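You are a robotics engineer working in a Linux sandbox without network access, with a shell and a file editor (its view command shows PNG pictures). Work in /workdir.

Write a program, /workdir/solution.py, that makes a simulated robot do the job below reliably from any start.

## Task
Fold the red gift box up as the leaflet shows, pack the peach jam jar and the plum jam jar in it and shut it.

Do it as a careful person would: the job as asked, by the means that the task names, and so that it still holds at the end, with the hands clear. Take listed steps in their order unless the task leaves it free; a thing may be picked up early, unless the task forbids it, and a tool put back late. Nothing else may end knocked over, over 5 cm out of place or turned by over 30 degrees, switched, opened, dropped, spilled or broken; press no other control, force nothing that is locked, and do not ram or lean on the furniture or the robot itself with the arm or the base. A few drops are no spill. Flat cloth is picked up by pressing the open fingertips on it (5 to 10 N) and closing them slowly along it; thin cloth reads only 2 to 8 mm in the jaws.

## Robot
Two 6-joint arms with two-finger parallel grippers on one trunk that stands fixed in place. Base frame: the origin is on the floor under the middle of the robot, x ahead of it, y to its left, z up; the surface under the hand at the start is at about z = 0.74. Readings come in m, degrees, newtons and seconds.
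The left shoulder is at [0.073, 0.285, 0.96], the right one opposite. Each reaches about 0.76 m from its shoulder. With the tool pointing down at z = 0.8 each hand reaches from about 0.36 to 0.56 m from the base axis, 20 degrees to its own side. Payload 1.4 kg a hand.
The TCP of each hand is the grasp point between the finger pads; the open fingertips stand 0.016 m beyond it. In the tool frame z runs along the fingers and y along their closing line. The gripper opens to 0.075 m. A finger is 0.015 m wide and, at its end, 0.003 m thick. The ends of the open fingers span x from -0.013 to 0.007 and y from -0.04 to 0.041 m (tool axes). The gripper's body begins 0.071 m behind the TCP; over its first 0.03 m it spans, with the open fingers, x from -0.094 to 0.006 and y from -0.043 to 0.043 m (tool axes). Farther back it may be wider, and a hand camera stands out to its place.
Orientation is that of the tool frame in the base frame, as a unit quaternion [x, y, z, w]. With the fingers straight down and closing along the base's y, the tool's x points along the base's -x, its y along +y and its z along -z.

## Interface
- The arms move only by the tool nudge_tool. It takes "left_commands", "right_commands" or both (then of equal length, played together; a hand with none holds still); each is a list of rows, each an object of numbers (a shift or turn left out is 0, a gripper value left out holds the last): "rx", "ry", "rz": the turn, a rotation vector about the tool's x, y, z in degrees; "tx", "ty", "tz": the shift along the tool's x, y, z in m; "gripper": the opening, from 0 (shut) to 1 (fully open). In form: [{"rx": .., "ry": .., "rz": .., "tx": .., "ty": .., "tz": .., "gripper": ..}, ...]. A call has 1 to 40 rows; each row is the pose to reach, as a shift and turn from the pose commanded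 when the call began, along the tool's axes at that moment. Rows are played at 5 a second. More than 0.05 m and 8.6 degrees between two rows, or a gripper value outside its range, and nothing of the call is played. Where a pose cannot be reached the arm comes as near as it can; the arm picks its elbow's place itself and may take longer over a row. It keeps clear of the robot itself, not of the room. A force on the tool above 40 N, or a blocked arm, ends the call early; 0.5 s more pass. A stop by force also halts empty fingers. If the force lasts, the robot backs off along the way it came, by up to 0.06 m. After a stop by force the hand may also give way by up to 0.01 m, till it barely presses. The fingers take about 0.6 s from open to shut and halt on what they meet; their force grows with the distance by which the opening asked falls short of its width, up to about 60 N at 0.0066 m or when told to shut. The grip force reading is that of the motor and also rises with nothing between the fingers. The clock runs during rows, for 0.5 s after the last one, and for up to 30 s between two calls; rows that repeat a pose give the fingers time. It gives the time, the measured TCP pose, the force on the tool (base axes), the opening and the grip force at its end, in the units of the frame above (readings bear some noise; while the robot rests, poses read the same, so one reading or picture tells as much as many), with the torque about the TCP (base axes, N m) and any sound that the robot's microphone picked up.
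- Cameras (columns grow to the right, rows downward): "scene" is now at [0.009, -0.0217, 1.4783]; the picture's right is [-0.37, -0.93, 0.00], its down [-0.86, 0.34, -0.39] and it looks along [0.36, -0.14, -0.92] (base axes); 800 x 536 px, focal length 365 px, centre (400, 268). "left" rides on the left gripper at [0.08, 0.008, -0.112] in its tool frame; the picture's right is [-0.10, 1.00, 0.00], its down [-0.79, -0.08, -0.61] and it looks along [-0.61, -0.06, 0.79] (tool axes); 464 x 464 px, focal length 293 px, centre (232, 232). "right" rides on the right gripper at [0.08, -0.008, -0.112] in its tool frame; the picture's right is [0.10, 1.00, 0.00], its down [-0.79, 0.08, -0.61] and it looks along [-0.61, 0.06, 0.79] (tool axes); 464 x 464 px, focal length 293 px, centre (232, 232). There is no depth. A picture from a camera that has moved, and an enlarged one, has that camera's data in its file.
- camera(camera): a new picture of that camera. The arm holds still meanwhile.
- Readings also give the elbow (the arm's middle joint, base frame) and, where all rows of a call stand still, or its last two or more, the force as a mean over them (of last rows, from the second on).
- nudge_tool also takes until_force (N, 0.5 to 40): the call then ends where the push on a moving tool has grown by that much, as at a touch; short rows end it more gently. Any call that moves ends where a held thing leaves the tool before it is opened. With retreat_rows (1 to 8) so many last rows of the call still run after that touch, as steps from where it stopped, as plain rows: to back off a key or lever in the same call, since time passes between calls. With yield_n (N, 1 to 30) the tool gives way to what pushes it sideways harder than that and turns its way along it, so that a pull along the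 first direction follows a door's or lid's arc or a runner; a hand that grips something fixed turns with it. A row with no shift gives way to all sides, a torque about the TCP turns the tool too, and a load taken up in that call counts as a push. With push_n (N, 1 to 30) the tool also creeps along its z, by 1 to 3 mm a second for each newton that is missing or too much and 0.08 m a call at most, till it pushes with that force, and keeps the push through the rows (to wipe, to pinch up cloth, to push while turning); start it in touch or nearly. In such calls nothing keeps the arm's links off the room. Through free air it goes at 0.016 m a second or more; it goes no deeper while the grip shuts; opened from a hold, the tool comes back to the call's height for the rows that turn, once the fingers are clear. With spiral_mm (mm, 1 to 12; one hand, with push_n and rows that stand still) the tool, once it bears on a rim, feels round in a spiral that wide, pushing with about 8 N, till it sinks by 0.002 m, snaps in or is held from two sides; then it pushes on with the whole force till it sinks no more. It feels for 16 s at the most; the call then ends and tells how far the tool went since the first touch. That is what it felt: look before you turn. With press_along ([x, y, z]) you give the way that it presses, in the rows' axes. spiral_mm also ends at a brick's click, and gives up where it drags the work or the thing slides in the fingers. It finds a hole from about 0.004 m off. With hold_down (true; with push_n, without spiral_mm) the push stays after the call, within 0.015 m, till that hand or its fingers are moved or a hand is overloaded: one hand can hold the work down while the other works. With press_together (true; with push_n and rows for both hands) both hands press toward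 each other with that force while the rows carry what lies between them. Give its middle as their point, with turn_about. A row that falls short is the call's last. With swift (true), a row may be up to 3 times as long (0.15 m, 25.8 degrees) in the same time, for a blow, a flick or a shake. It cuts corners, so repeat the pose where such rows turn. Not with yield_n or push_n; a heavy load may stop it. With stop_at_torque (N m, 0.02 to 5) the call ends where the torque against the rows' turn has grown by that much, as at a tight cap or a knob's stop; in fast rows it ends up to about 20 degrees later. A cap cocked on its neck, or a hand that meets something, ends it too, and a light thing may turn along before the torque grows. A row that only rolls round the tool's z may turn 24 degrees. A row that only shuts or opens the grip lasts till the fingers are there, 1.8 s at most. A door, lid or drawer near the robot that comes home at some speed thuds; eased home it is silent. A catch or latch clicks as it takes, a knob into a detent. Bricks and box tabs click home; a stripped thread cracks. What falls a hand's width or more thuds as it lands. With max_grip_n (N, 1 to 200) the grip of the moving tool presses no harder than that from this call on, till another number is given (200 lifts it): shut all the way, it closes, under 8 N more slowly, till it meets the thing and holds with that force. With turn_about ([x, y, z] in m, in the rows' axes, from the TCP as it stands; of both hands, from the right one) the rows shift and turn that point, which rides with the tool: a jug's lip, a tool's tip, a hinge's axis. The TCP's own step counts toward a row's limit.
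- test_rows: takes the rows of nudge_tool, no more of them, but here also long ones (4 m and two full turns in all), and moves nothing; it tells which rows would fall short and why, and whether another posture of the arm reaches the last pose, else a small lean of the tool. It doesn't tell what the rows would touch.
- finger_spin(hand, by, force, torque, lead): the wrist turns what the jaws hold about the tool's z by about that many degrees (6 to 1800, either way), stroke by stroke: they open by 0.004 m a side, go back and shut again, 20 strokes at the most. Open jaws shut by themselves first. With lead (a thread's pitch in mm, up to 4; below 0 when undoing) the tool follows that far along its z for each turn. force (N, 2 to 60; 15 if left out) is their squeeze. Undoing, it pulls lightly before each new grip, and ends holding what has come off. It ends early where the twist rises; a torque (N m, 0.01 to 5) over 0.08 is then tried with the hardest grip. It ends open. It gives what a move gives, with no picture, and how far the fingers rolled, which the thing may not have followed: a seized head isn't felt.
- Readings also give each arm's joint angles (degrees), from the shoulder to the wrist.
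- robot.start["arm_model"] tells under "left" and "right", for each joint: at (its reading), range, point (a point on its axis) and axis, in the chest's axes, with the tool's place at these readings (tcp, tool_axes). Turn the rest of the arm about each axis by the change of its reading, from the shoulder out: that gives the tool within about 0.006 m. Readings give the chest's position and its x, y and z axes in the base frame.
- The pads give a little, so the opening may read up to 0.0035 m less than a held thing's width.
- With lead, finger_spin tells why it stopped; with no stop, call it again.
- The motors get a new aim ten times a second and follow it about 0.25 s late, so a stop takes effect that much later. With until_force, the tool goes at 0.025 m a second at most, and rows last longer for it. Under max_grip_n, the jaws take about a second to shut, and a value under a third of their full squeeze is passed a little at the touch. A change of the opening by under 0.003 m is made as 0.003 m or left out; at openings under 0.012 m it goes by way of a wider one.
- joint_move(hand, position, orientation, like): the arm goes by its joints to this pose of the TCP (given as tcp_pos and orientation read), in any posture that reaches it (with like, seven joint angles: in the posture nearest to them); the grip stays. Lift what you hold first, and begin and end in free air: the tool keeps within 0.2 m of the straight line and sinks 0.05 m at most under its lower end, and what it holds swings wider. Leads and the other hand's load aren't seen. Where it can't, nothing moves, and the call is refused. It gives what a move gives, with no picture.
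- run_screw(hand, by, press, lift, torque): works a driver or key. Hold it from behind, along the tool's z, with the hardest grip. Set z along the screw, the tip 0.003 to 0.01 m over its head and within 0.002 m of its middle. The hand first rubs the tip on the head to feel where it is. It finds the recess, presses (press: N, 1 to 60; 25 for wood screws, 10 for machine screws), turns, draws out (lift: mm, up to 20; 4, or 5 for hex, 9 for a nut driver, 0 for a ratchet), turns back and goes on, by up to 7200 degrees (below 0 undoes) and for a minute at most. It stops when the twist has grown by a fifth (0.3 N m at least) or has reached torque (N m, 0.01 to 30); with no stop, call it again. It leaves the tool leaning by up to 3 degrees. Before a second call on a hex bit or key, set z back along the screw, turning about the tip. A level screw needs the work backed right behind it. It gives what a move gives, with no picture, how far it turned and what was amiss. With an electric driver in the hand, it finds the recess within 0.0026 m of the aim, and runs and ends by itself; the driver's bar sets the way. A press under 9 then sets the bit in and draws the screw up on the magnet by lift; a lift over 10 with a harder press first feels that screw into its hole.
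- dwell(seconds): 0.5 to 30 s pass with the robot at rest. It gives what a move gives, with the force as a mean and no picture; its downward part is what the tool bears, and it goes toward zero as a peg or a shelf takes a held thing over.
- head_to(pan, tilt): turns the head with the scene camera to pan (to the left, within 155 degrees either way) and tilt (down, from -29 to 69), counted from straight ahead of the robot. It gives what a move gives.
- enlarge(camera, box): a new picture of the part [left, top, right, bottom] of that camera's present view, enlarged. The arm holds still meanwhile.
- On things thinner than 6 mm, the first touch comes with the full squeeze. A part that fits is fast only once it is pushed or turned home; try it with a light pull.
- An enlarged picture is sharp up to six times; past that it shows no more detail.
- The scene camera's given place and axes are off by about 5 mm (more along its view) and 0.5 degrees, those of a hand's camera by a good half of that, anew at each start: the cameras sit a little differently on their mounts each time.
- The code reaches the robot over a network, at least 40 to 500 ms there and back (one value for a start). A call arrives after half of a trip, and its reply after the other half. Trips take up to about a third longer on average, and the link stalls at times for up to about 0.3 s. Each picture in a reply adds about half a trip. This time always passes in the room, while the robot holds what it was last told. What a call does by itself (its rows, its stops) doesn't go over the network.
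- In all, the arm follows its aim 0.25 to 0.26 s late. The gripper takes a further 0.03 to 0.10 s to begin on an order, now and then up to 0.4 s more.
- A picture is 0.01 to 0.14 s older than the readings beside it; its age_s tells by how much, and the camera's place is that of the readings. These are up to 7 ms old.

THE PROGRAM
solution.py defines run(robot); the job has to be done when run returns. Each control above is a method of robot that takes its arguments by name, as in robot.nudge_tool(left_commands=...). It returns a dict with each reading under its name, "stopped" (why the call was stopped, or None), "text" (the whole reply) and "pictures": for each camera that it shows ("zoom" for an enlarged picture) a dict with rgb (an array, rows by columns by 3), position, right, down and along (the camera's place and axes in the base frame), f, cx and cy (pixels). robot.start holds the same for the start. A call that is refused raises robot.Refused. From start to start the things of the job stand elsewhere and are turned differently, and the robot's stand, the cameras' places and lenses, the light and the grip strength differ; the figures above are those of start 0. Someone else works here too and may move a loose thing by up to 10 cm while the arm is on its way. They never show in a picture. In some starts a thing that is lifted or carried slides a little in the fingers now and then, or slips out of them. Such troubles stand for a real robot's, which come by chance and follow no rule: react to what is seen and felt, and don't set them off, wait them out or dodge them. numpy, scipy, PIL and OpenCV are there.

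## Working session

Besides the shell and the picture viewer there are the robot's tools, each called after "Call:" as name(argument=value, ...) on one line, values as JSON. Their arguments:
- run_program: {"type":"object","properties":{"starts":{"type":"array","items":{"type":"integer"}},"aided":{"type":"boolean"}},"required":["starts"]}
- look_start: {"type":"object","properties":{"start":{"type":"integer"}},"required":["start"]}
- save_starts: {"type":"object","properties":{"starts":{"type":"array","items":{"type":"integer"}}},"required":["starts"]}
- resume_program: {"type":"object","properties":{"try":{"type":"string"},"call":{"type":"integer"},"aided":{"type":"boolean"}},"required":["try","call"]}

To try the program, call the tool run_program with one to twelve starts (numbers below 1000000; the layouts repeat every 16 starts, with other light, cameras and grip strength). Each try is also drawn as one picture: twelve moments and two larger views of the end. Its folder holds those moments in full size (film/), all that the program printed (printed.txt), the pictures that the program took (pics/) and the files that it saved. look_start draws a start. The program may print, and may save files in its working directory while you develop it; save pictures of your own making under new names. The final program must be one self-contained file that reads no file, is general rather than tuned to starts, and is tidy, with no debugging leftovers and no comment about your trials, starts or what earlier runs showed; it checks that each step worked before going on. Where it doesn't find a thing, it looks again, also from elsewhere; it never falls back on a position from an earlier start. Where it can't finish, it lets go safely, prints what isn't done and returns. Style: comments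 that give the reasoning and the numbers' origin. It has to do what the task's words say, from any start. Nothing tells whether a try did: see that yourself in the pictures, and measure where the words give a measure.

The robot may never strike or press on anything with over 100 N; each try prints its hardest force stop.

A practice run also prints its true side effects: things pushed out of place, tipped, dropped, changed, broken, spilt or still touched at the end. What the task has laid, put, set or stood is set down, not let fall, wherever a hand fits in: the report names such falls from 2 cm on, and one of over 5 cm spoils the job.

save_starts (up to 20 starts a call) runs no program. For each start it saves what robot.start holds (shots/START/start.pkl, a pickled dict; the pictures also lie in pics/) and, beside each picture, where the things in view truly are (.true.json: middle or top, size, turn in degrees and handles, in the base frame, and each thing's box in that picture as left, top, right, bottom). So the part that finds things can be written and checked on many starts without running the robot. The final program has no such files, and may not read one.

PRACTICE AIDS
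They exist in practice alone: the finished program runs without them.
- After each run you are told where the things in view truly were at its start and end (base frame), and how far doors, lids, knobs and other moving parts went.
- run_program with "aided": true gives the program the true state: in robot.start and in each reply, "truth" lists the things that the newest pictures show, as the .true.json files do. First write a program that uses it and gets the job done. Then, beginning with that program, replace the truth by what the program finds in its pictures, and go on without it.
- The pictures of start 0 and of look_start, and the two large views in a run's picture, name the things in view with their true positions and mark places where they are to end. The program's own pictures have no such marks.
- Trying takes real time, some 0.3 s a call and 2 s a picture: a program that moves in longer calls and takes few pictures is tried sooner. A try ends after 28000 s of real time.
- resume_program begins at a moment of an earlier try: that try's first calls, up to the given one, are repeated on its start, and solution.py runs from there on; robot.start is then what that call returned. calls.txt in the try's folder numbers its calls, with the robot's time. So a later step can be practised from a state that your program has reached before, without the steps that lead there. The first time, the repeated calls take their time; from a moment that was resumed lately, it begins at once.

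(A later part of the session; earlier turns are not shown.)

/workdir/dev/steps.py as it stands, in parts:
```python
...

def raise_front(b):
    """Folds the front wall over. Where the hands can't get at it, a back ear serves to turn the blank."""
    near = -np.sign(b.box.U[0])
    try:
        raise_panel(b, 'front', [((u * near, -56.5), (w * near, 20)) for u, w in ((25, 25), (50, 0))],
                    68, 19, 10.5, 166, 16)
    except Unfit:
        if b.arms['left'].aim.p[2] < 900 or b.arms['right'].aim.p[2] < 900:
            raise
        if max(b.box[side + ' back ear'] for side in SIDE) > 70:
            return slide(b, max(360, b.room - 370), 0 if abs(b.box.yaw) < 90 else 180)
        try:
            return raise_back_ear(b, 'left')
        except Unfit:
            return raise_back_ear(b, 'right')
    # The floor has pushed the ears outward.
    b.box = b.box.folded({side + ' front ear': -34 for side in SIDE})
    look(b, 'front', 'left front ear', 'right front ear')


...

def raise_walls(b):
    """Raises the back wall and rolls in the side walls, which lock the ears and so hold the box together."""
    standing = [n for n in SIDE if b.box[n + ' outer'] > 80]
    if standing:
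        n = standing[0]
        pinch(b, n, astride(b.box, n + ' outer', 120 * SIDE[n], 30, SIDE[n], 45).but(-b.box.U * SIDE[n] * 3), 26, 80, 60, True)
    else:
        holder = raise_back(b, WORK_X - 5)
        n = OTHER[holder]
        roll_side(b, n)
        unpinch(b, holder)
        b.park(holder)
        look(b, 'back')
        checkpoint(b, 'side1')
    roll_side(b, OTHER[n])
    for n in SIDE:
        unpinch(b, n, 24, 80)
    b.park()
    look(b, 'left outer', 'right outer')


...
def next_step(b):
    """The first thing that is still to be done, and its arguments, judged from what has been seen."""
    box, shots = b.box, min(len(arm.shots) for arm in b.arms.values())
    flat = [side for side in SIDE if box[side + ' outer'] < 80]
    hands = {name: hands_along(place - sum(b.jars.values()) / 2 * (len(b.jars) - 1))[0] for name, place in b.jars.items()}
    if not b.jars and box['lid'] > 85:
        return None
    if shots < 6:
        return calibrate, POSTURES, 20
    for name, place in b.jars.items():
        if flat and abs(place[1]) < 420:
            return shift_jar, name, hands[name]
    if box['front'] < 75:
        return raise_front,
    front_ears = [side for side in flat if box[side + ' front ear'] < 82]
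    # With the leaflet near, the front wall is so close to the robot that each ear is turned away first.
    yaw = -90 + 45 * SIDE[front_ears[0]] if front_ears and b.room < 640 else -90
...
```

```bash
cd /workdir; for s in 0 1 2 3 4 5 6 7 8 9 10 11; do echo "#$s $(grep '^survey' runs/059_start$s/log.txt)"; grep '^==\|^TROUBLE\|^ERROR' runs/059_start$s/log.txt | awk '/^==/{printf "%s:%s ",$2,$4; next}{print ""; print "   " substr($0,1,150)}' | sed 's/shift_jar_[a-z]*_/J/g; s/calibrate/C/g; s/raise_front/F/g; s/slide/S/g; s/turn_front_ear_/e/g; s/raise_back_ear_/b/g; s/raise_walls/W/g; s/left:/L:/g; s/right:/R:/g' | grep -v '^$' | head -7; done
```

```text
#0 survey [-6.1 -3.7] 0.8 room 592.0 vs 590
C:7 JL:46 F:55 F:71 F:80 S:96 C:105 eL:126 S:140 eR:149 S:163 bL:172 bR:184 W:200 
   TROUBLE W Unfit('box') t559 [('W', 1527), ('raise_back', 1438)]
W:213 
   TROUBLE W Unfit('box') t587 [('W', 1527), ('raise_back', 1438)]
W:226 
   TROUBLE W Unfit('own body') t614 [('W', 1527), ('raise_back', 1438)]
W:239 
#1 survey [-6.6 -1. ] -0.2 room 776.0 vs 780
C:7 C:44 C:63 C:100 JL:119 F:128 
   TROUBLE F Failed('stopped in row 31 (left hand): the arm was blocked (hand on something outside); the commanded pose is now the measured one
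F:142 
   TROUBLE F Failed('stopped in row 26 (right hand): the force on the tool passed its limit at 45 N (the readings are from after the stop); the
F:156 
   TROUBLE F Failed('stopped in row 29 (left hand): the arm was blocked (hand on something outside); the commanded pose is now the measured one
F:165 
#2 survey [3.2 1. ] 0.4 room 728.0 vs 720
C:7 JL:48 JR:57 F:66 F:82 F:91 S:107 C:116 eL:137 eL:151 eR:165 eR:179 bR:193 W:209 side1:246 S:274 
   TROUBLE S Failed('the right hand missed the card') t619 [('S', 1284), ('stroke', 1275), ('pinch', 1235)]
S:284 
   TROUBLE S Failed('the right hand missed the card') t638 [('S', 1284), ('stroke', 1275), ('pinch', 1235)]
S:294 
   TROUBLE S Failed('the right hand missed the card') t656 [('S', 1284), ('stroke', 1275), ('pinch', 1235)]
S:304 
#3 survey [-0.4 -4.9] 0.4 room 620.0 vs 620
C:7 JR:44 F:53 F:69 F:78 S:94 C:104 eL:125 S:139 eR:148 S:162 bL:171 bR:183 W:199 
   TROUBLE W Unfit('box') t550 [('W', 1527), ('raise_back', 1438)]
W:212 
   TROUBLE W Unfit('box') t578 [('W', 1527), ('raise_back', 1438)]
W:225 
   TROUBLE W Unfit('box') t605 [('W', 1527), ('raise_back', 1438)]
W:238 
#4 survey [ 1. -6.] -0.3 room 720.0 vs 720
C:7 JL:46 JR:55 F:64 S:80 C:89 eL:110 eL:124 eR:138 eR:152 bL:166 bR:182 W:198 
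   TROUBLE W Failed('the left hand missed the card') t503 [('W', 1527), ('raise_back', 1438), ('stage', 1425), ('pinch', 1235)]
F:215 F:227 F:239 F:251 F:263 F:275 
   ERROR Failed('raise front keeps failing') [('run', 1089), ('main', 1766), ('work', 1756)]
#5 survey [ 8.3 -3. ] -0.2 room 748.0 vs 760
C:7 JL:44 JR:53 F:62 F:78 F:87 S:103 C:112 eL:133 eL:147 eR:161 eR:175 bR:189 W:205 side1:242 
   TROUBLE W Unfit('box') t601 [('W', 1534), ('roll_side', 1517)]
   ERROR Failed('the plum jar is not to be seen') [('run', 1089), ('main', 1766), ('work', 1749), ('take_stock', 1706), ('find_jars', 928)]
#6 survey [-5.8 -3.8] -0.2 room 628.0 vs 625
C:7 JL:46 JR:55 F:64 S:80 C:89 eL:110 S:124 eR:133 S:147 bL:156 bR:172 W:188 
   TROUBLE W Unfit('box') t492 [('W', 1527), ('raise_back', 1438)]
W:201 
   TROUBLE W Unfit('box') t518 [('W', 1527), ('raise_back', 1438)]
W:214 
   TROUBLE W Unfit('box') t544 [('W', 1527), ('raise_back', 1438)]
W:227 
#7 survey [-7.2 -5.3] 0.2 room 640.0 vs 670
C:7 JL:50 F:59 S:75 C:84 eL:105 eL:119 eR:133 eR:147 bL:161 bR:177 W:193 
   TROUBLE W Failed('the left hand missed the card') t490 [('W', 1527), ('raise_back', 1438), ('stage', 1425), ('pinch', 1235)]
F:210 F:222 F:234 F:246 F:258 F:270 
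   ERROR Failed('raise front keeps failing') [('run', 1089), ('main', 1766), ('work', 1756)]
#8 survey [-0.3 -8.1] 0.3 room 748.0 vs 750
C:7 JL:44 JR:53 F:62 S:78 S:87 C:96 eL:117 eL:131 eR:145 eR:159 bL:173 bR:189 W:205 
   TROUBLE W Failed('the left hand missed the card') t537 [('W', 1527), ('raise_back', 1438), ('stage', 1425), ('pinch', 1235)]
F:222 F:234 F:246 F:258 F:270 F:282 
   ERROR Failed('raise front keeps failing') [('run', 1089), ('main', 1766), ('work', 1756)]
#9 survey [5.9 7.7] -0.0 room 620.0 vs 600
C:7 JL:44 JR:53 F:62 F:78 F:87 F:103 S:119 C:128 eL:149 S:163 eR:172 S:186 bL:195 bR:207 W:223 
   TROUBLE W Unfit('box') t604 [('W', 1527), ('raise_back', 1438)]
W:236 
   TROUBLE W Unfit('box') t630 [('W', 1527), ('raise_back', 1438)]
W:249 
   TROUBLE W Unfit('box') t657 [('W', 1527), ('raise_back', 1438)]
W:262 
#10 survey [ 1.1 -0.1] -0.4 room 736.0 vs 740
C:7 JL:48 JR:57 F:66 S:82 S:91 C:100 eL:121 eL:135 eR:149 eR:163 bL:177 bR:193 W:209 side1:246 S:274 pack_jar_peach_L:283 pack_jar_plum_R:296 shut_lid_R:309 done:352 
#11 survey [-10.    9.2] -0.2 room 708.0 vs 710
C:7 JL:46 JR:55 F:64 F:80 F:89 F:98 S:114 C:123 eL:144 eL:158 eR:172 eR:186 bR:200 W:216 side1:253 
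   ERROR Failed('the plum jar is not to be seen') [('run', 1089), ('main', 1766), ('work', 1749), ('take_stock', 1706), ('find_jars', 928)]
```

```bash
cd /workdir; ls; ls dev; wc -l dev/*.py
```

```text
dev
pics
runs
shots
solution.py
start0
all.py
body.pkl
body.py
cal.py
ck
colfit.py
core.py
dry.py
dryall.sh
geo.py
kin.py
l.sh
mk.sh
model.py
mont.py
old
pnp.pkl
pnp.py
rect.py
rect2.py
sight.py
steps.py
t1.py
top.py
truth.py
v.sh
vis.py
     4 dev/all.py
    24 dev/body.py
    49 dev/cal.py
    40 dev/colfit.py
   605 dev/core.py
    84 dev/dry.py
    14 dev/geo.py
    28 dev/kin.py
   109 dev/model.py
    13 dev/mont.py
    28 dev/pnp.py
    15 dev/rect.py
    19 dev/rect2.py
   396 dev/sight.py
   670 dev/steps.py
    11 dev/t1.py
    15 dev/top.py
    91 dev/truth.py
    15 dev/vis.py
  2230 total
```

```bash
cd /workdir; cat dev/core.py
```

```text
import re
from collections import Counter
from functools import cached_property, lru_cache
from math import cos, radians, sin

import numpy as np
import cv2
from scipy.optimize import least_squares
from scipy.spatial.transform import Rotation

# Lengths are in mm, angles in degrees and forces in N throughout.
X, Y, Z = np.eye(3)
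TABLE = 740.0
SIDE = {'left': -1, 'right': 1}
OTHER = {'left': 'right', 'right': 'left'}


    """A planned motion cannot be played."""


class Failed(Exception):
    """A step did not give the result that it should."""


class Moved(Exception):
    """A thing is no longer where the step was planned for."""


# ---------------------------------------------------------------- geometry

def sind(a):
    return sin(radians(a))


def cosd(a):
    return cos(radians(a))


def wrap(a):
    return (a + 180) % 360 - 180


def unit(v):
    return np.asarray(v, float) / np.linalg.norm(v)


def level(v):
    return unit(v * (1, 1, 0))


def cross(a, b):
    return np.array([a[1] * b[2] - a[2] * b[1], a[2] * b[0] - a[0] * b[2], a[0] * b[1] - a[1] * b[0]])


def turn(axis, deg):
    x, y, z = axis.tolist()
    c, s = cosd(deg), sind(deg)
    k = 1 - c
    return np.array([[c + k * x * x, k * x * y - s * z, k * x * z + s * y],
                     [k * x * y + s * z, c + k * y * y, k * y * z - s * x],
                     [k * x * z - s * y, k * y * z + s * x, c + k * z * z]])


def rotvec(R):
    return np.degrees(Rotation.from_matrix(R).as_rotvec())


def spin(w):
    size = np.linalg.norm(w)
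    return turn(np.asarray(w) / size, size) if size > 1e-9 else np.eye(3)


def upright(camera):
    """Tool axes with the fingers straight down and the camera on the given side."""
    return np.c_[camera, cross(-Z, camera), -Z]


def leaning(camera, toward, lean):
    """Tool axes for a hand whose wrist leans toward a level direction."""
    return turn(cross(Z, toward), lean) @ upright(camera)


# ---------------------------------------------------------------- the box
# The blank's outline, measured in enlarged pictures. u runs along the front wall, v from the
# front wall to the lid. Each panel: name, parent, a point and the axis of its crease, outline.

CARD = 3.0


def panel_table():
    def whole(half):
        return half + [(-u, v) for u, v in half[::-1]]

    ear = [(90, 59.5), (138, 59.5), (142, 63.5), (142, 106.5), (117.3, 120.7), (90, 122.3)]
    wing = [(82, 127.2), (91, 128.3), (100, 131.5), (108.5, 136.8), (121, 147), (131.5, 160),
            (140.6, 173.2), (140.6, 207.2), (82, 228)]
    tuck = [(77.2, 234.3), (77.2, 275), (75.9, 282.4), (70.8, 290), (63.9, 294.8), (55.8, 296.5)]
    table = [('floor', None, (0, 0), X, whole([(93.3, -56.5), (93.3, 56.5)])),
             ('front', 'floor', (0, -56.5), -X, whole([(90, -56.5), (90, -124.4)])),
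             ('back', 'floor', (0, 56.5), X, whole([(90, 56.5), (90, 124.6)])),
             ('lid', 'back', (0, 124.6), X, whole([(82.3, 124.6), (82.3, 234.3)])),
             ('tuck', 'lid', (0, 234.3), X, whole(tuck))]
    for side, s in SIDE.items():
        for name, parent, u, outline in (
                ('front ear', 'front', 90, [(u, -v) for u, v in ear]),
                ('back ear', 'back', 90, ear),
                ('outer', 'floor', 93.3, [(93.3, -58.3), (161.3, -58.3), (161.3, 58.3), (93.3, 58.3)]),
                ('top', side + ' outer', 161.3, [(161.3, -54), (168.1, -53.7), (168.1, 53.7), (161.3, 54)]),
                ('inner', side + ' top', 168.1, [(168.1, -53.7), (233.6, -50.6), (233.6, 50.6), (168.1, 53.7)]),
                ('wing', 'lid', 82, wing)):
            table.append((side + ' ' + name, parent, (u * s, 0), -s * Y, [(s * a, b) for a, b in outline]))
    return table


def sides_of(outline):
    """Outward normals and offsets of a convex outline's sides, padded to twelve."""
    a = np.array(outline, float)
    d = np.roll(a, -1, 0) - a
    n = np.c_[d[:, 1], -d[:, 0]] / np.linalg.norm(d, axis=1)[:, None]
    n *= np.sign(((a - a.mean(0)) * n).sum(1))[:, None]
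    return np.resize(np.c_[n, (a * n).sum(1)], (12, 3))


PANELS = panel_table()
PANEL = {p[0]: i for i, p in enumerate(PANELS)}
PARENT = [PANEL.get(p[1]) for p in PANELS]
HINGE = np.array([(*p[2], CARD / 2) for p in PANELS])
AXIS = np.array([p[3] for p in PANELS])
OUTLINE = [np.array(p[4], float) for p in PANELS]
SIDES = np.array([sides_of(p[4]) for p in PANELS])


def rest_angle(most):
    """Where a crease comes to rest: it is elastic up to 13 degrees and keeps 58 % of the rest."""
    return np.sign(most) * 0.58 * max(abs(most) - 13, 0)


class Box:
    """The floor's place and all crease angles. Never changed; the methods give new ones."""

    def __init__(self, R, t, angles=None):
        self.R, self.t = R, np.array(t, float)
        self.angles = np.zeros(len(PANELS)) if angles is None else angles
        self.U, self.V = R[:, 0], R[:, 1]
        self.yaw = np.degrees(np.arctan2(R[1, 0], R[0, 0]))
        self._frames = None

    def __getitem__(self, name):
        return self.angles[PANEL[name]]

    def frames(self):
        """For each panel the rotation and shift from blank coordinates to the base frame."""
        if self._frames is None:
            R, t = [self.R], [self.t]
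            for i in range(1, len(PANELS)):
                r, j = turn(AXIS[i], self.angles[i]), PARENT[i]
                R.append(R[j] @ r)
                t.append(t[j] + R[j] @ (HINGE[i] - r @ HINGE[i]))
            self._frames = np.array(R), np.array(t)
        return self._frames

    def at(self, u, v, z=0.0, on='floor'):
        R, t = self.frames()
        return R[PANEL[on]] @ (u, v, z) + t[PANEL[on]]

    def axes(self, name):
        return self.frames()[0][PANEL[name]]

    def folded(self, changes):
        angles = self.angles.copy()
        for name, angle in changes.items():
            angles[PANEL[name]] = angle
        return Box(self.R, self.t, angles)

    def placed(self, x, y, yaw):
        return Box(turn(Z, yaw), (x, y, TABLE), self.angles)

    def turned(self, R, about):
        return Box(R @ self.R, about + R @ (self.t - about), self.angles)

    def apart(self, other):
        """How far the floor's corners lie from those of another box, at the most."""
        return np.linalg.norm(self.t - other.t) + 110 * radians(abs(wrap(self.yaw - other.yaw)))

    def corners(self):
        R, t = self.frames()
        return np.vstack([o @ R[i][:, :2].T + t[i] for i, o in enumerate(OUTLINE)])

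    def distance(self, points):
        """Distance of each point from the nearest panel."""
        R, t = self.frames()
        local = (points - t[:, None]) @ R
        beside = (local[..., :2] @ SIDES[..., :2].transpose(0, 2, 1) - SIDES[:, None, :, 2]).max(2)
        above = np.abs(local[..., 2] - CARD / 2) - CARD / 2
        return np.hypot(np.maximum(beside, 0), np.maximum(above, 0)).min(0)


# ---------------------------------------------------------------- the arms
# Link lengths and joint ranges are those of robot.start["arm_model"]. Poses here are those of
# the fingertips, TIP beyond the TCP.

TIP = 16.0
FLANGE = np.array([[0, 0, 1.0], [0, 1, 0], [-1, 0, 0]])
WRIST_TO_TIP = np.array([44, 0, 166.4 + TIP])
LOWEST = np.array([-148, -88, 2, -88, 2, -118.0])
HIGHEST = np.array([173, 118, 175, 88, 178, 118.0])
MASS = np.array([1.2, 0.9, 0.4, 0.35, 0.7])
STIFFNESS = np.radians([80, 80, 80, 10, 10, 10.0])   # N m per degree of lag behind the command
FLEX = np.array([0.05, 0.05, 0.07, 0.55, 0.9, 0])    # degrees per N m that the readings miss


def chain(hand, q):
    """Fingertip, tool axes, and a point and the axis of each joint."""
    s = SIDE[hand]
    p, R, points, axes = np.array([60, -300 * s, 960.0]), np.eye(3), [], []
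    links = ((s * Z, 0, (20, 0, 0)), (Y, 0, (0, 0, 264)), (Y, -90, (245, 0, 60)), (Y, 0, (73.9, 0, 0)),
             (-s * Z, -90, (0, 0, 0)), (s * X, 0, (0, 0, 0)))
    for angle, (axis, zero, link) in zip(q, links):
        points.append(p)
        axes.append(R @ axis)
        R = R @ turn(axis, angle + zero)
        p = p + R @ link
    R = R @ FLANGE
    return p + R @ WRIST_TO_TIP, R, np.array(points), np.array(axes)


def joints(hand, p, R):
    """Joint angles for a fingertip pose, elbow up."""
    s = SIDE[hand]
    wrist = p - R @ WRIST_TO_TIP - (60, -300 * s, 960)
    heading = np.arctan2(wrist[1], wrist[0])
    M = turn(Z, -np.degrees(heading)) @ R @ FLANGE.T
    yaw, pitch = np.arcsin(np.clip(M[1, 0], -1, 1)), np.arctan2(-M[2, 0], M[0, 0])
    roll = np.arctan2(-M[1, 2], M[1, 1])
    out, up = np.hypot(*wrist[:2]) - 20 - 73.9 * np.cos(pitch), wrist[2] + 73.9 * np.sin(pitch)
    a, b, d = 264, np.hypot(245, 60), np.hypot(out, up)
    if not 40 < d < a + b - 2:
        raise Unfit('out of reach')
    shoulder = np.pi / 2 - np.arctan2(up, out) - np.arccos((a * a + d * d - b * b) / (2 * a * d))
    elbow = np.pi - np.arccos((a * a + b * b - d * d) / (2 * a * b)) + np.arctan2(60, 245)
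    return np.degrees([s * heading, shoulder, elbow, pitch - shoulder - elbow + np.pi / 2,
                       np.pi / 2 - s * yaw, s * roll])


def weight_torque(R, points, axes):
    P = points
    middles = np.array([(P[1] + P[2]) / 2, (P[2] + P[3]) / 2, (P[3] + P[4]) / 2, P[4], P[4] + R[:, 2] * 60])
    first = (0, 0, 1, 2, 3, 4)
    return np.array([cross(MASS[k:] @ (middles[k:] - P[j]), -9.81 * Z) @ axes[j]
                     for j, k in enumerate(first)]) / 1000


# The hand as balls (x, y, z, radius in the fingertip frame), from its pictures: a finger is a
# blade that widens at 42 degrees away from the camera; then come the rail, motor and camera.
FINGER = np.array([(x, r, -d, r) for d, r, xs in (
    (2, 1.6, (4, -5)), (12, 2.2, (3, -5, -13)), (24, 3, (2, -10, -23)), (38, 4.5, (1, -16, -33)),
    (52, 7, (-1, -22, -43)), (64, 9.5, (-4, -28, -52))) for x in xs])
BODY = np.array([(x, y, -84, 14) for x in (-8, -32, -56, -80) for y in (-31, -10, 10, 31)]
                + [(-44, 0, -115, 34), (-44, 0, -145, 38), (10, 0, -130, 12), (32, 0, -132, 12),
                   (54, 0, -132, 12), (88, 0, -133, 24)])
ARM_RADII = np.array([44, 38, 50, 48, 45, 45, 55, 65, 55, 45, 45, 45, 45.0])
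# How many of the balls, from the first on, may touch things: none, fingers, palm too, whole hand.
NOTHING, BLADES = 0, 2 * len(FINGER)
PALM, HAND = BLADES + 16, BLADES + len(BODY)


@lru_cache(64)
def shape(hand, *angles_and_opening):
    """Middles and radii of the balls that fill an arm."""
    *q, opening = angles_and_opening
    p, R, P, A = chain(hand, q)
    one = FINGER + (0, opening / 2, 0, 0)
    tool = np.vstack([np.stack([one, one * (1, -1, 1, 1)], 1).reshape(-1, 4), BODY])
    f = np.linspace(0, 1, 6)[:, None]
    middles = np.vstack([p + tool[:, :3] @ R.T, P[4], P[4] + cross(P[4] - P[3], A[3]) * 0.96,
                         P[3] + (P[2] - P[3]) * f, P[2] + (P[1] - P[2]) * f[1:]])
    return middles, np.r_[tool[:, 3], ARM_RADII]


def between(one, other):
    """The narrowest gap between two sets of balls."""
    (a, ra), (b, rb) = one, other
    return (np.linalg.norm(a[:, None] - b, axis=2) - ra[:, None] - rb).min()


class Pose:
    """Fingertip place, tool axes, opening, the force to exert, and the box as it should then be.

    The force acts at the fingertips, or away from them by lever.
    """

    def __init__(self, p, R, opening=0.0, force=(0, 0, 0), box=None, lever=0.0):
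        self.p, self.R, self.opening = np.array(p, float), R, opening
        self.force, self.box, self.lever = np.array(force, float), box, lever

    def but(self, shift=0.0, opening=None, force=None, box=None, lever=None):
        return Pose(self.p + shift, self.R, self.opening if opening is None else opening,
                    self.force if force is None else force, box, self.lever if lever is None else lever)

    def back(self, by, opening=None):
        return self.but(-self.R[:, 2] * by, opening, (0, 0, 0))

    def towards(self, other, f):
        return Pose(self.p + (other.p - self.p) * f, self.R @ spin(rotvec(self.R.T @ other.R) * f),
                    self.opening + (other.opening - self.opening) * f,
                    self.force + (other.force - self.force) * f, other.box if f > 0.5 else self.box,
                    other.lever)


def given_frame(picture):
    axes = np.c_[picture['right'], picture['down'], picture['along']]
    return Rotation.from_matrix(axes).as_matrix(), np.array(picture['position']) * 1000


# What an arm's readings may be off by, as mean and spread: the six joints' zeros, the shoulder's
# shift and tilt, and the shift and turn of the hand camera on its mount.
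ERROR_MEAN = np.r_[np.zeros(10), -0.8, np.zeros(6)]
ERROR_SPREAD = np.r_[[2.0] * 6, 15, 8, 5, 0.4, 0.6, [2.8] * 3, [0.3] * 3]
UNLOADED = Pose(np.zeros(3), np.eye(3))


class Arm:
    """Turns wanted true poses into commands, and readings into true poses."""

    def __init__(self, name, start):
        self.name, self.shots, self.holding = name, [], None
        self.aim = UNLOADED.but(opening=start[name + '_grip_width'] * 1000)
        self.adopt(ERROR_MEAN)
        self.read(start)
        self.settle()
        (p, R), (axes, eye) = chain(name, self.q)[:2], given_frame(start['pictures'][name])
        self.mount = R.T @ axes, R.T @ (eye - p)

    def adopt(self, errors):
        shoulder = np.array([60, -300 * SIDE[self.name], 960])
        self.errors, self.tilt = errors, spin((*errors[9:11], 0))
        self.shift = errors[6:9] + shoulder - self.tilt @ shoulder

    def place(self, q):
        p, R = chain(self.name, q)[:2]
        return self.tilt @ p + self.shift, self.tilt @ R

    def angles(self, pose):
        return joints(self.name, self.tilt.T @ (pose.p - self.shift), self.tilt.T @ pose.R)

    def balls(self, q, opening):
        middles, radii = shape(self.name, *q, opening)
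        return middles @ self.tilt.T + self.shift, radii

    def deflection(self, q, pose):
        """What the true joint angles have over the read ones, and the joints' load."""
        p, R, points, axes = chain(self.name, q)
        load = np.cross(axes, p + pose.lever - points) @ pose.force / 1000
        return self.errors[:6] + FLEX * (weight_torque(R, points, axes) - load), load

    def true(self, q, pose=UNLOADED):
        return q + self.deflection(q, pose)[0]

    def read(self, reply):
        R = Rotation.from_quat(reply[self.name + '_orientation']).as_matrix()
        self.q = joints(self.name, np.array(reply[self.name + '_tcp_pos']) * 1000 + R[:, 2] * TIP, R)
        self.force = np.array(reply[self.name + '_wrist_force'])
        self.width = reply[self.name + '_grip_width'] * 1000
        self.p, self.R = self.place(self.true(self.q, self.aim))

    def settle(self, command=None):
        """Takes note of a command that was not given in rows; after a stop it is the measured pose."""
        self.command = self.q if command is None else command
        self.aim = Pose(*self.place(self.true(self.command)), self.aim.opening)

    def reading(self, picture):
        """The joint readings at which a picture of the hand camera was taken."""
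        axes, eye = given_frame(picture)
        R = axes @ self.mount[0].T
        return joints(self.name, eye - R @ self.mount[1], R)

    def camera(self, q):
        p, R = self.place(self.true(q))
        return R @ self.mount[0] @ spin(self.errors[14:]), p + R @ (self.mount[1] + self.errors[11:14])

    def calibrate(self):
        """Finds the errors with which the hand camera would have seen the blank where it truly lay.

        A shot holds the readings, the blank as seen from the camera, the true blank, and weights.
        """

        def misfit(errors):
            self.adopt(errors)
            parts = [(errors - ERROR_MEAN) / ERROR_SPREAD]
            for q, seen, true, weights in self.shots:
                R, eye = self.camera(q)
                off = weights @ np.r_[eye + R @ seen.t - true.t, rotvec(R @ seen.R @ true.R.T)]
                size = off @ off / 15 + 1e-9   # a shot that fits badly counts for less
                parts.append(off * np.sqrt(np.log1p(size) / size))
            return np.concatenate(parts)

        self.adopt(least_squares(misfit, self.errors, x_scale=ERROR_SPREAD, max_nfev=10, ftol=1e-3).x)
        self.settle(self.command)

    def solve(self, pose):
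        """True and commanded joint angles, and the lag by which the soft joints exert the force."""
        q = self.angles(pose)
        extra, load = self.deflection(q, pose)
        return q, q - extra + load / STIFFNESS, load / STIFFNESS

    def rows(self, poses, step, deg):
        out, before, (p0, R0) = [], self.aim, chain(self.name, self.command)[:2]
        for pose in poses:
            end = self.solve(pose)
            p1, R1 = chain(self.name, end[1])[:2]
            count = int(max(np.linalg.norm(p1 - p0) / step, np.linalg.norm(rotvec(R0.T @ R1)) / deg)) + 1
            for i in range(1, count):
                inner = before.towards(pose, i / count)
                out.append((inner, *self.solve(inner)))
            out.append((pose, *end))
            before, p0, R0 = pose, p1, R1
        return out

    def encode(self, rows):
        p0, R0 = chain(self.name, self.command)[:2]
        out = []
        for pose, _, command, _ in rows:
            p, R = chain(self.name, command)[:2]
            shift = R0.T @ (p - R[:, 2] * TIP - p0 + R0[:, 2] * TIP) / 1000
            values = (*shift, *rotvec(R0.T @ R), np.clip(pose.opening / 75, 0, 1))
            out.append(dict(zip(('tx', 'ty', 'tz', 'rx', 'ry', 'rz', 'gripper'), map(float, values))))
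        return out

    def swing(self, poses):
        """Way points that join the poses by turning the joints evenly."""
        out, q0 = [], self.angles(self.aim)
        for pose in poses:
            q1 = self.angles(pose)
            count = int((np.abs(q1 - q0) / (5, 5, 5, 6, 6, 7)).max()) + 1
            out += [Pose(*self.place(q0 + (q1 - q0) * i / count), pose.opening) for i in range(1, count + 1)]
            q0 = q1
        return out


PARK = {name: Pose((270, -470 * s, 955), upright(turn(Z, -20 * s) @ -X)) for name, s in SIDE.items()}
JAR_RADIUS, JAR_HEIGHT = 27.0, 42.0


class Bot:
    """Both arms and what is known of the table. Every step is rehearsed before it is played."""

    def __init__(self, robot):
        self.robot, self.reply = robot, robot.start
        self.arms = {name: Arm(name, robot.start) for name in SIDE}
        self.box, self.jars, self.packed, self.room, self.overview = None, {}, {}, None, None
        self.margin = 0        # added to every clearance while the arms are not yet calibrated
        self.rehearsing = False
        self.clicks = 0
        self.tries, self.failures = Counter(), Counter()

    def first(self, step, options):
        """Plays step(*option) with the first option that passes a quick and a full rehearsal.

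        Options that have failed when they were played come last.
        """
        why, mode = 'no option', self.rehearsing
        for i in sorted(range(len(options)), key=lambda i: self.failures[step.__qualname__, i]):
            saved = [dict(vars(a)) for a in self.arms.values()], self.box, self.jars
            for self.rehearsing in [mode] if mode else ['quick', 'full']:
                try:
                    result, why = step(*options[i]), None
                except Unfit as error:
                    why = str(error)
                if mode and not why:
                    return result
                for arm, state in zip(self.arms.values(), saved[0]):
                    vars(arm).update(state)
                self.box, self.jars = saved[1:]
                if why:
                    break
            self.rehearsing = mode
            trace(self, step, options[i], why)
            if not why:
                try:
                    return step(*options[i])
                except Failed:
                    self.failures[step.__qualname__, i] += 1
                    raise
        raise Unfit(why)

    def check(self, state, moving, box, touch):
        """Raises Unfit if the arms in this state would meet anything."""
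        slack = 0 if self.rehearsing else 1
        true = {n: self.arms[n].balls(q, pose.opening) for n, (pose, q, _, _) in state.items()}
        told = {n: shape(n, *command, pose.opening) for n, (pose, _, command, _) in state.items()}
        for n in moving:
            _, _, command, lag = state[n]
            if min((command - LOWEST).min(), (HIGHEST - command).min()) < 4 - 4 * slack:
                raise Unfit('joint limit')
            # The robot keeps commanded poses off its base plate and the hand off the upper arm.
            c, r = told[n]
            for x, z, share in ((158, 888, 0.85), (132, 915, 1)):
                gap = np.hypot(np.maximum(c[:-9, 0] - x, 0), np.maximum(c[:-9, 2] - z, 0)) - share * r[:-9]
                if gap.min() < -8 * slack:
                    raise Unfit('own body')
            if not self.rehearsing:
                continue
            if between((c[:HAND], r[:HAND]), (c[-5:], r[-5:])) < 15:
                raise Unfit('own shoulder')
            # A joint that lags by some 12 degrees counts as blocked.
            if np.abs(lag).max() > 11.4:
                raise Unfit('wrist load')
            c, r = true[n][0][touch:], true[n][1][touch:] + self.margin
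            if (c[:, 2] - r).min() < TABLE + 2:
                raise Unfit('table')
            if (c[:, 0] + r - 0.2 * (c[:, 2] - TABLE)).max() > self.room:
                raise Unfit('leaflet')
            if (box.distance(c) - r).min() < (0.5 if touch else 4):
                raise Unfit('box')
            for jar in self.jars.values():
                beside = np.hypot(*(c - jar)[:, :2].T) - JAR_RADIUS
                if (np.hypot(np.maximum(beside, 0), np.maximum(c[:, 2] - jar[2] - JAR_HEIGHT, 0)) - r).min() < 5:
                    raise Unfit('jar')
        if min(between(*true.values()), between(*told.values())) < 8 - 16 * slack:
            raise Unfit('other arm')

    def move(self, paths, step=20, deg=6, touch=BLADES, **options):
        """Plays a list of poses for each hand named in paths, in step with each other."""
        if self.rehearsing:
            step, deg = (40, 15) if touch else (25, 12)
        rows = {n: self.arms[n].rows(poses, step, deg) for n, poses in paths.items()}
        count = max(len(r) for r in rows.values())
        rows = {n: r + r[-1:] * (count - len(r)) for n, r in rows.items()}
        state = {n: (a.aim, a.angles(a.aim), a.command, 0) for n, a in self.arms.items()}
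        box = self.box
        for i in range(count):
            for n in rows:
                state[n] = rows[n][i]
                box = state[n][0].box or box
            self.check(state, rows, box, touch)
        for i in range(0, count, 40):
            part = {n: r[i:i + 40] for n, r in rows.items()}
            orders = {} if self.rehearsing else {n + '_commands': self.arms[n].encode(r) for n, r in part.items()}
            for n, r in part.items():
                arm = self.arms[n]
                arm.aim, arm.command = r[-1][0].but(), r[-1][2]
                arm.p, arm.R, arm.width = arm.aim.p, arm.aim.R, max(arm.aim.opening, CARD)
            if not orders:
                continue
            self.note(self.robot.nudge_tool(**orders, **options))
            stopped, text = self.reply['stopped'], self.reply['text']
            if stopped or 'out of reach' in text:
                for n in SIDE if stopped else part:
                    self.arms[n].settle()
                # Card that was merely between the fingers may leave them; the move then goes on.
                lost = re.search(r'row (\d+) \((\w+) hand\): the held thing left', text)
                if not lost or self.arms[lost[2]].holding:
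                    raise Failed(stopped or 'the arm fell short')
                rest = {n: [row[0] for row in rows.get(n, [])[i + int(lost[1]):]] or [state[n][0]] for n in SIDE}
                self.move(rest, step, deg, touch, **options)
                break
        self.box = box

    def note(self, reply):
        self.reply = reply
        self.clicks += ''.join(re.findall('heard:.*', reply['text'])).count('click')
        for arm in self.arms.values():
            arm.read(reply)
        spy(self, reply)

    def go(self, n, poses, **options):
        self.move({n: poses}, **options)

    def travel(self, n, goal):
        """Takes a free hand through the air, over whatever is in the way."""
        arm, out = self.arms[n], -Y * SIDE[n]
        if self.rehearsing == 'quick':
            arm.aim, arm.command = goal, arm.solve(goal)[1]
            return self.go(n, [goal], touch=NOTHING)
        here = arm.aim.but(opening=min(arm.aim.opening, goal.opening), force=(0, 0, 0))
        routes = [[goal], [goal.but(Z * 35), goal], [here.but(Z * 45), goal.but(Z * 45), goal],
                  [here.back(40), goal.back(40), goal], [here.back(40), goal.but(out * 90 + Z * 40), goal],
                  [here.but(out * 90 + Z * 40), goal.but(Z * 35), goal],
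                  [here.but(out * 110 + Z * 20), goal.but(out * 110 + Z * 20), goal],
                  [here.but(Z * 60), PARK[n], goal.back(50), goal],
                  [here.back(50), PARK[n], goal.but(out * 90 + Z * 30), goal]]
        self.first(lambda via: self.go(n, arm.swing(via), step=48, deg=8.3, touch=NOTHING), [(r,) for r in routes])

    def park(self, *names):
        for n in names or SIDE:
            if np.linalg.norm(self.arms[n].aim.p - PARK[n].p) > 30:
                self.travel(n, PARK[n])

    def home(self):
        """Lets the robot itself take both hands from free air to their places of rest."""
        waiting = sorted(SIDE, key=lambda n: self.arms[n].p[1] * SIDE[n]) * 2
        while waiting:
            n = waiting.pop(0)
            q = self.arms[n].solve(PARK[n])[1]
            p, R = chain(n, q)[:2]
            try:
                self.note(self.robot.joint_move(hand=n, position=((p - R[:, 2] * TIP) / 1000).tolist(),
                                                orientation=Rotation.from_matrix(R).as_quat().tolist(),
                                                like=[float(a) for a in (*q[:2], 0, *q[2:])]))
            except self.robot.Refused:
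                continue
            self.arms[n].settle(None if self.reply['stopped'] else q)
            if not self.reply['stopped'] and n in waiting:
                waiting.remove(n)
```

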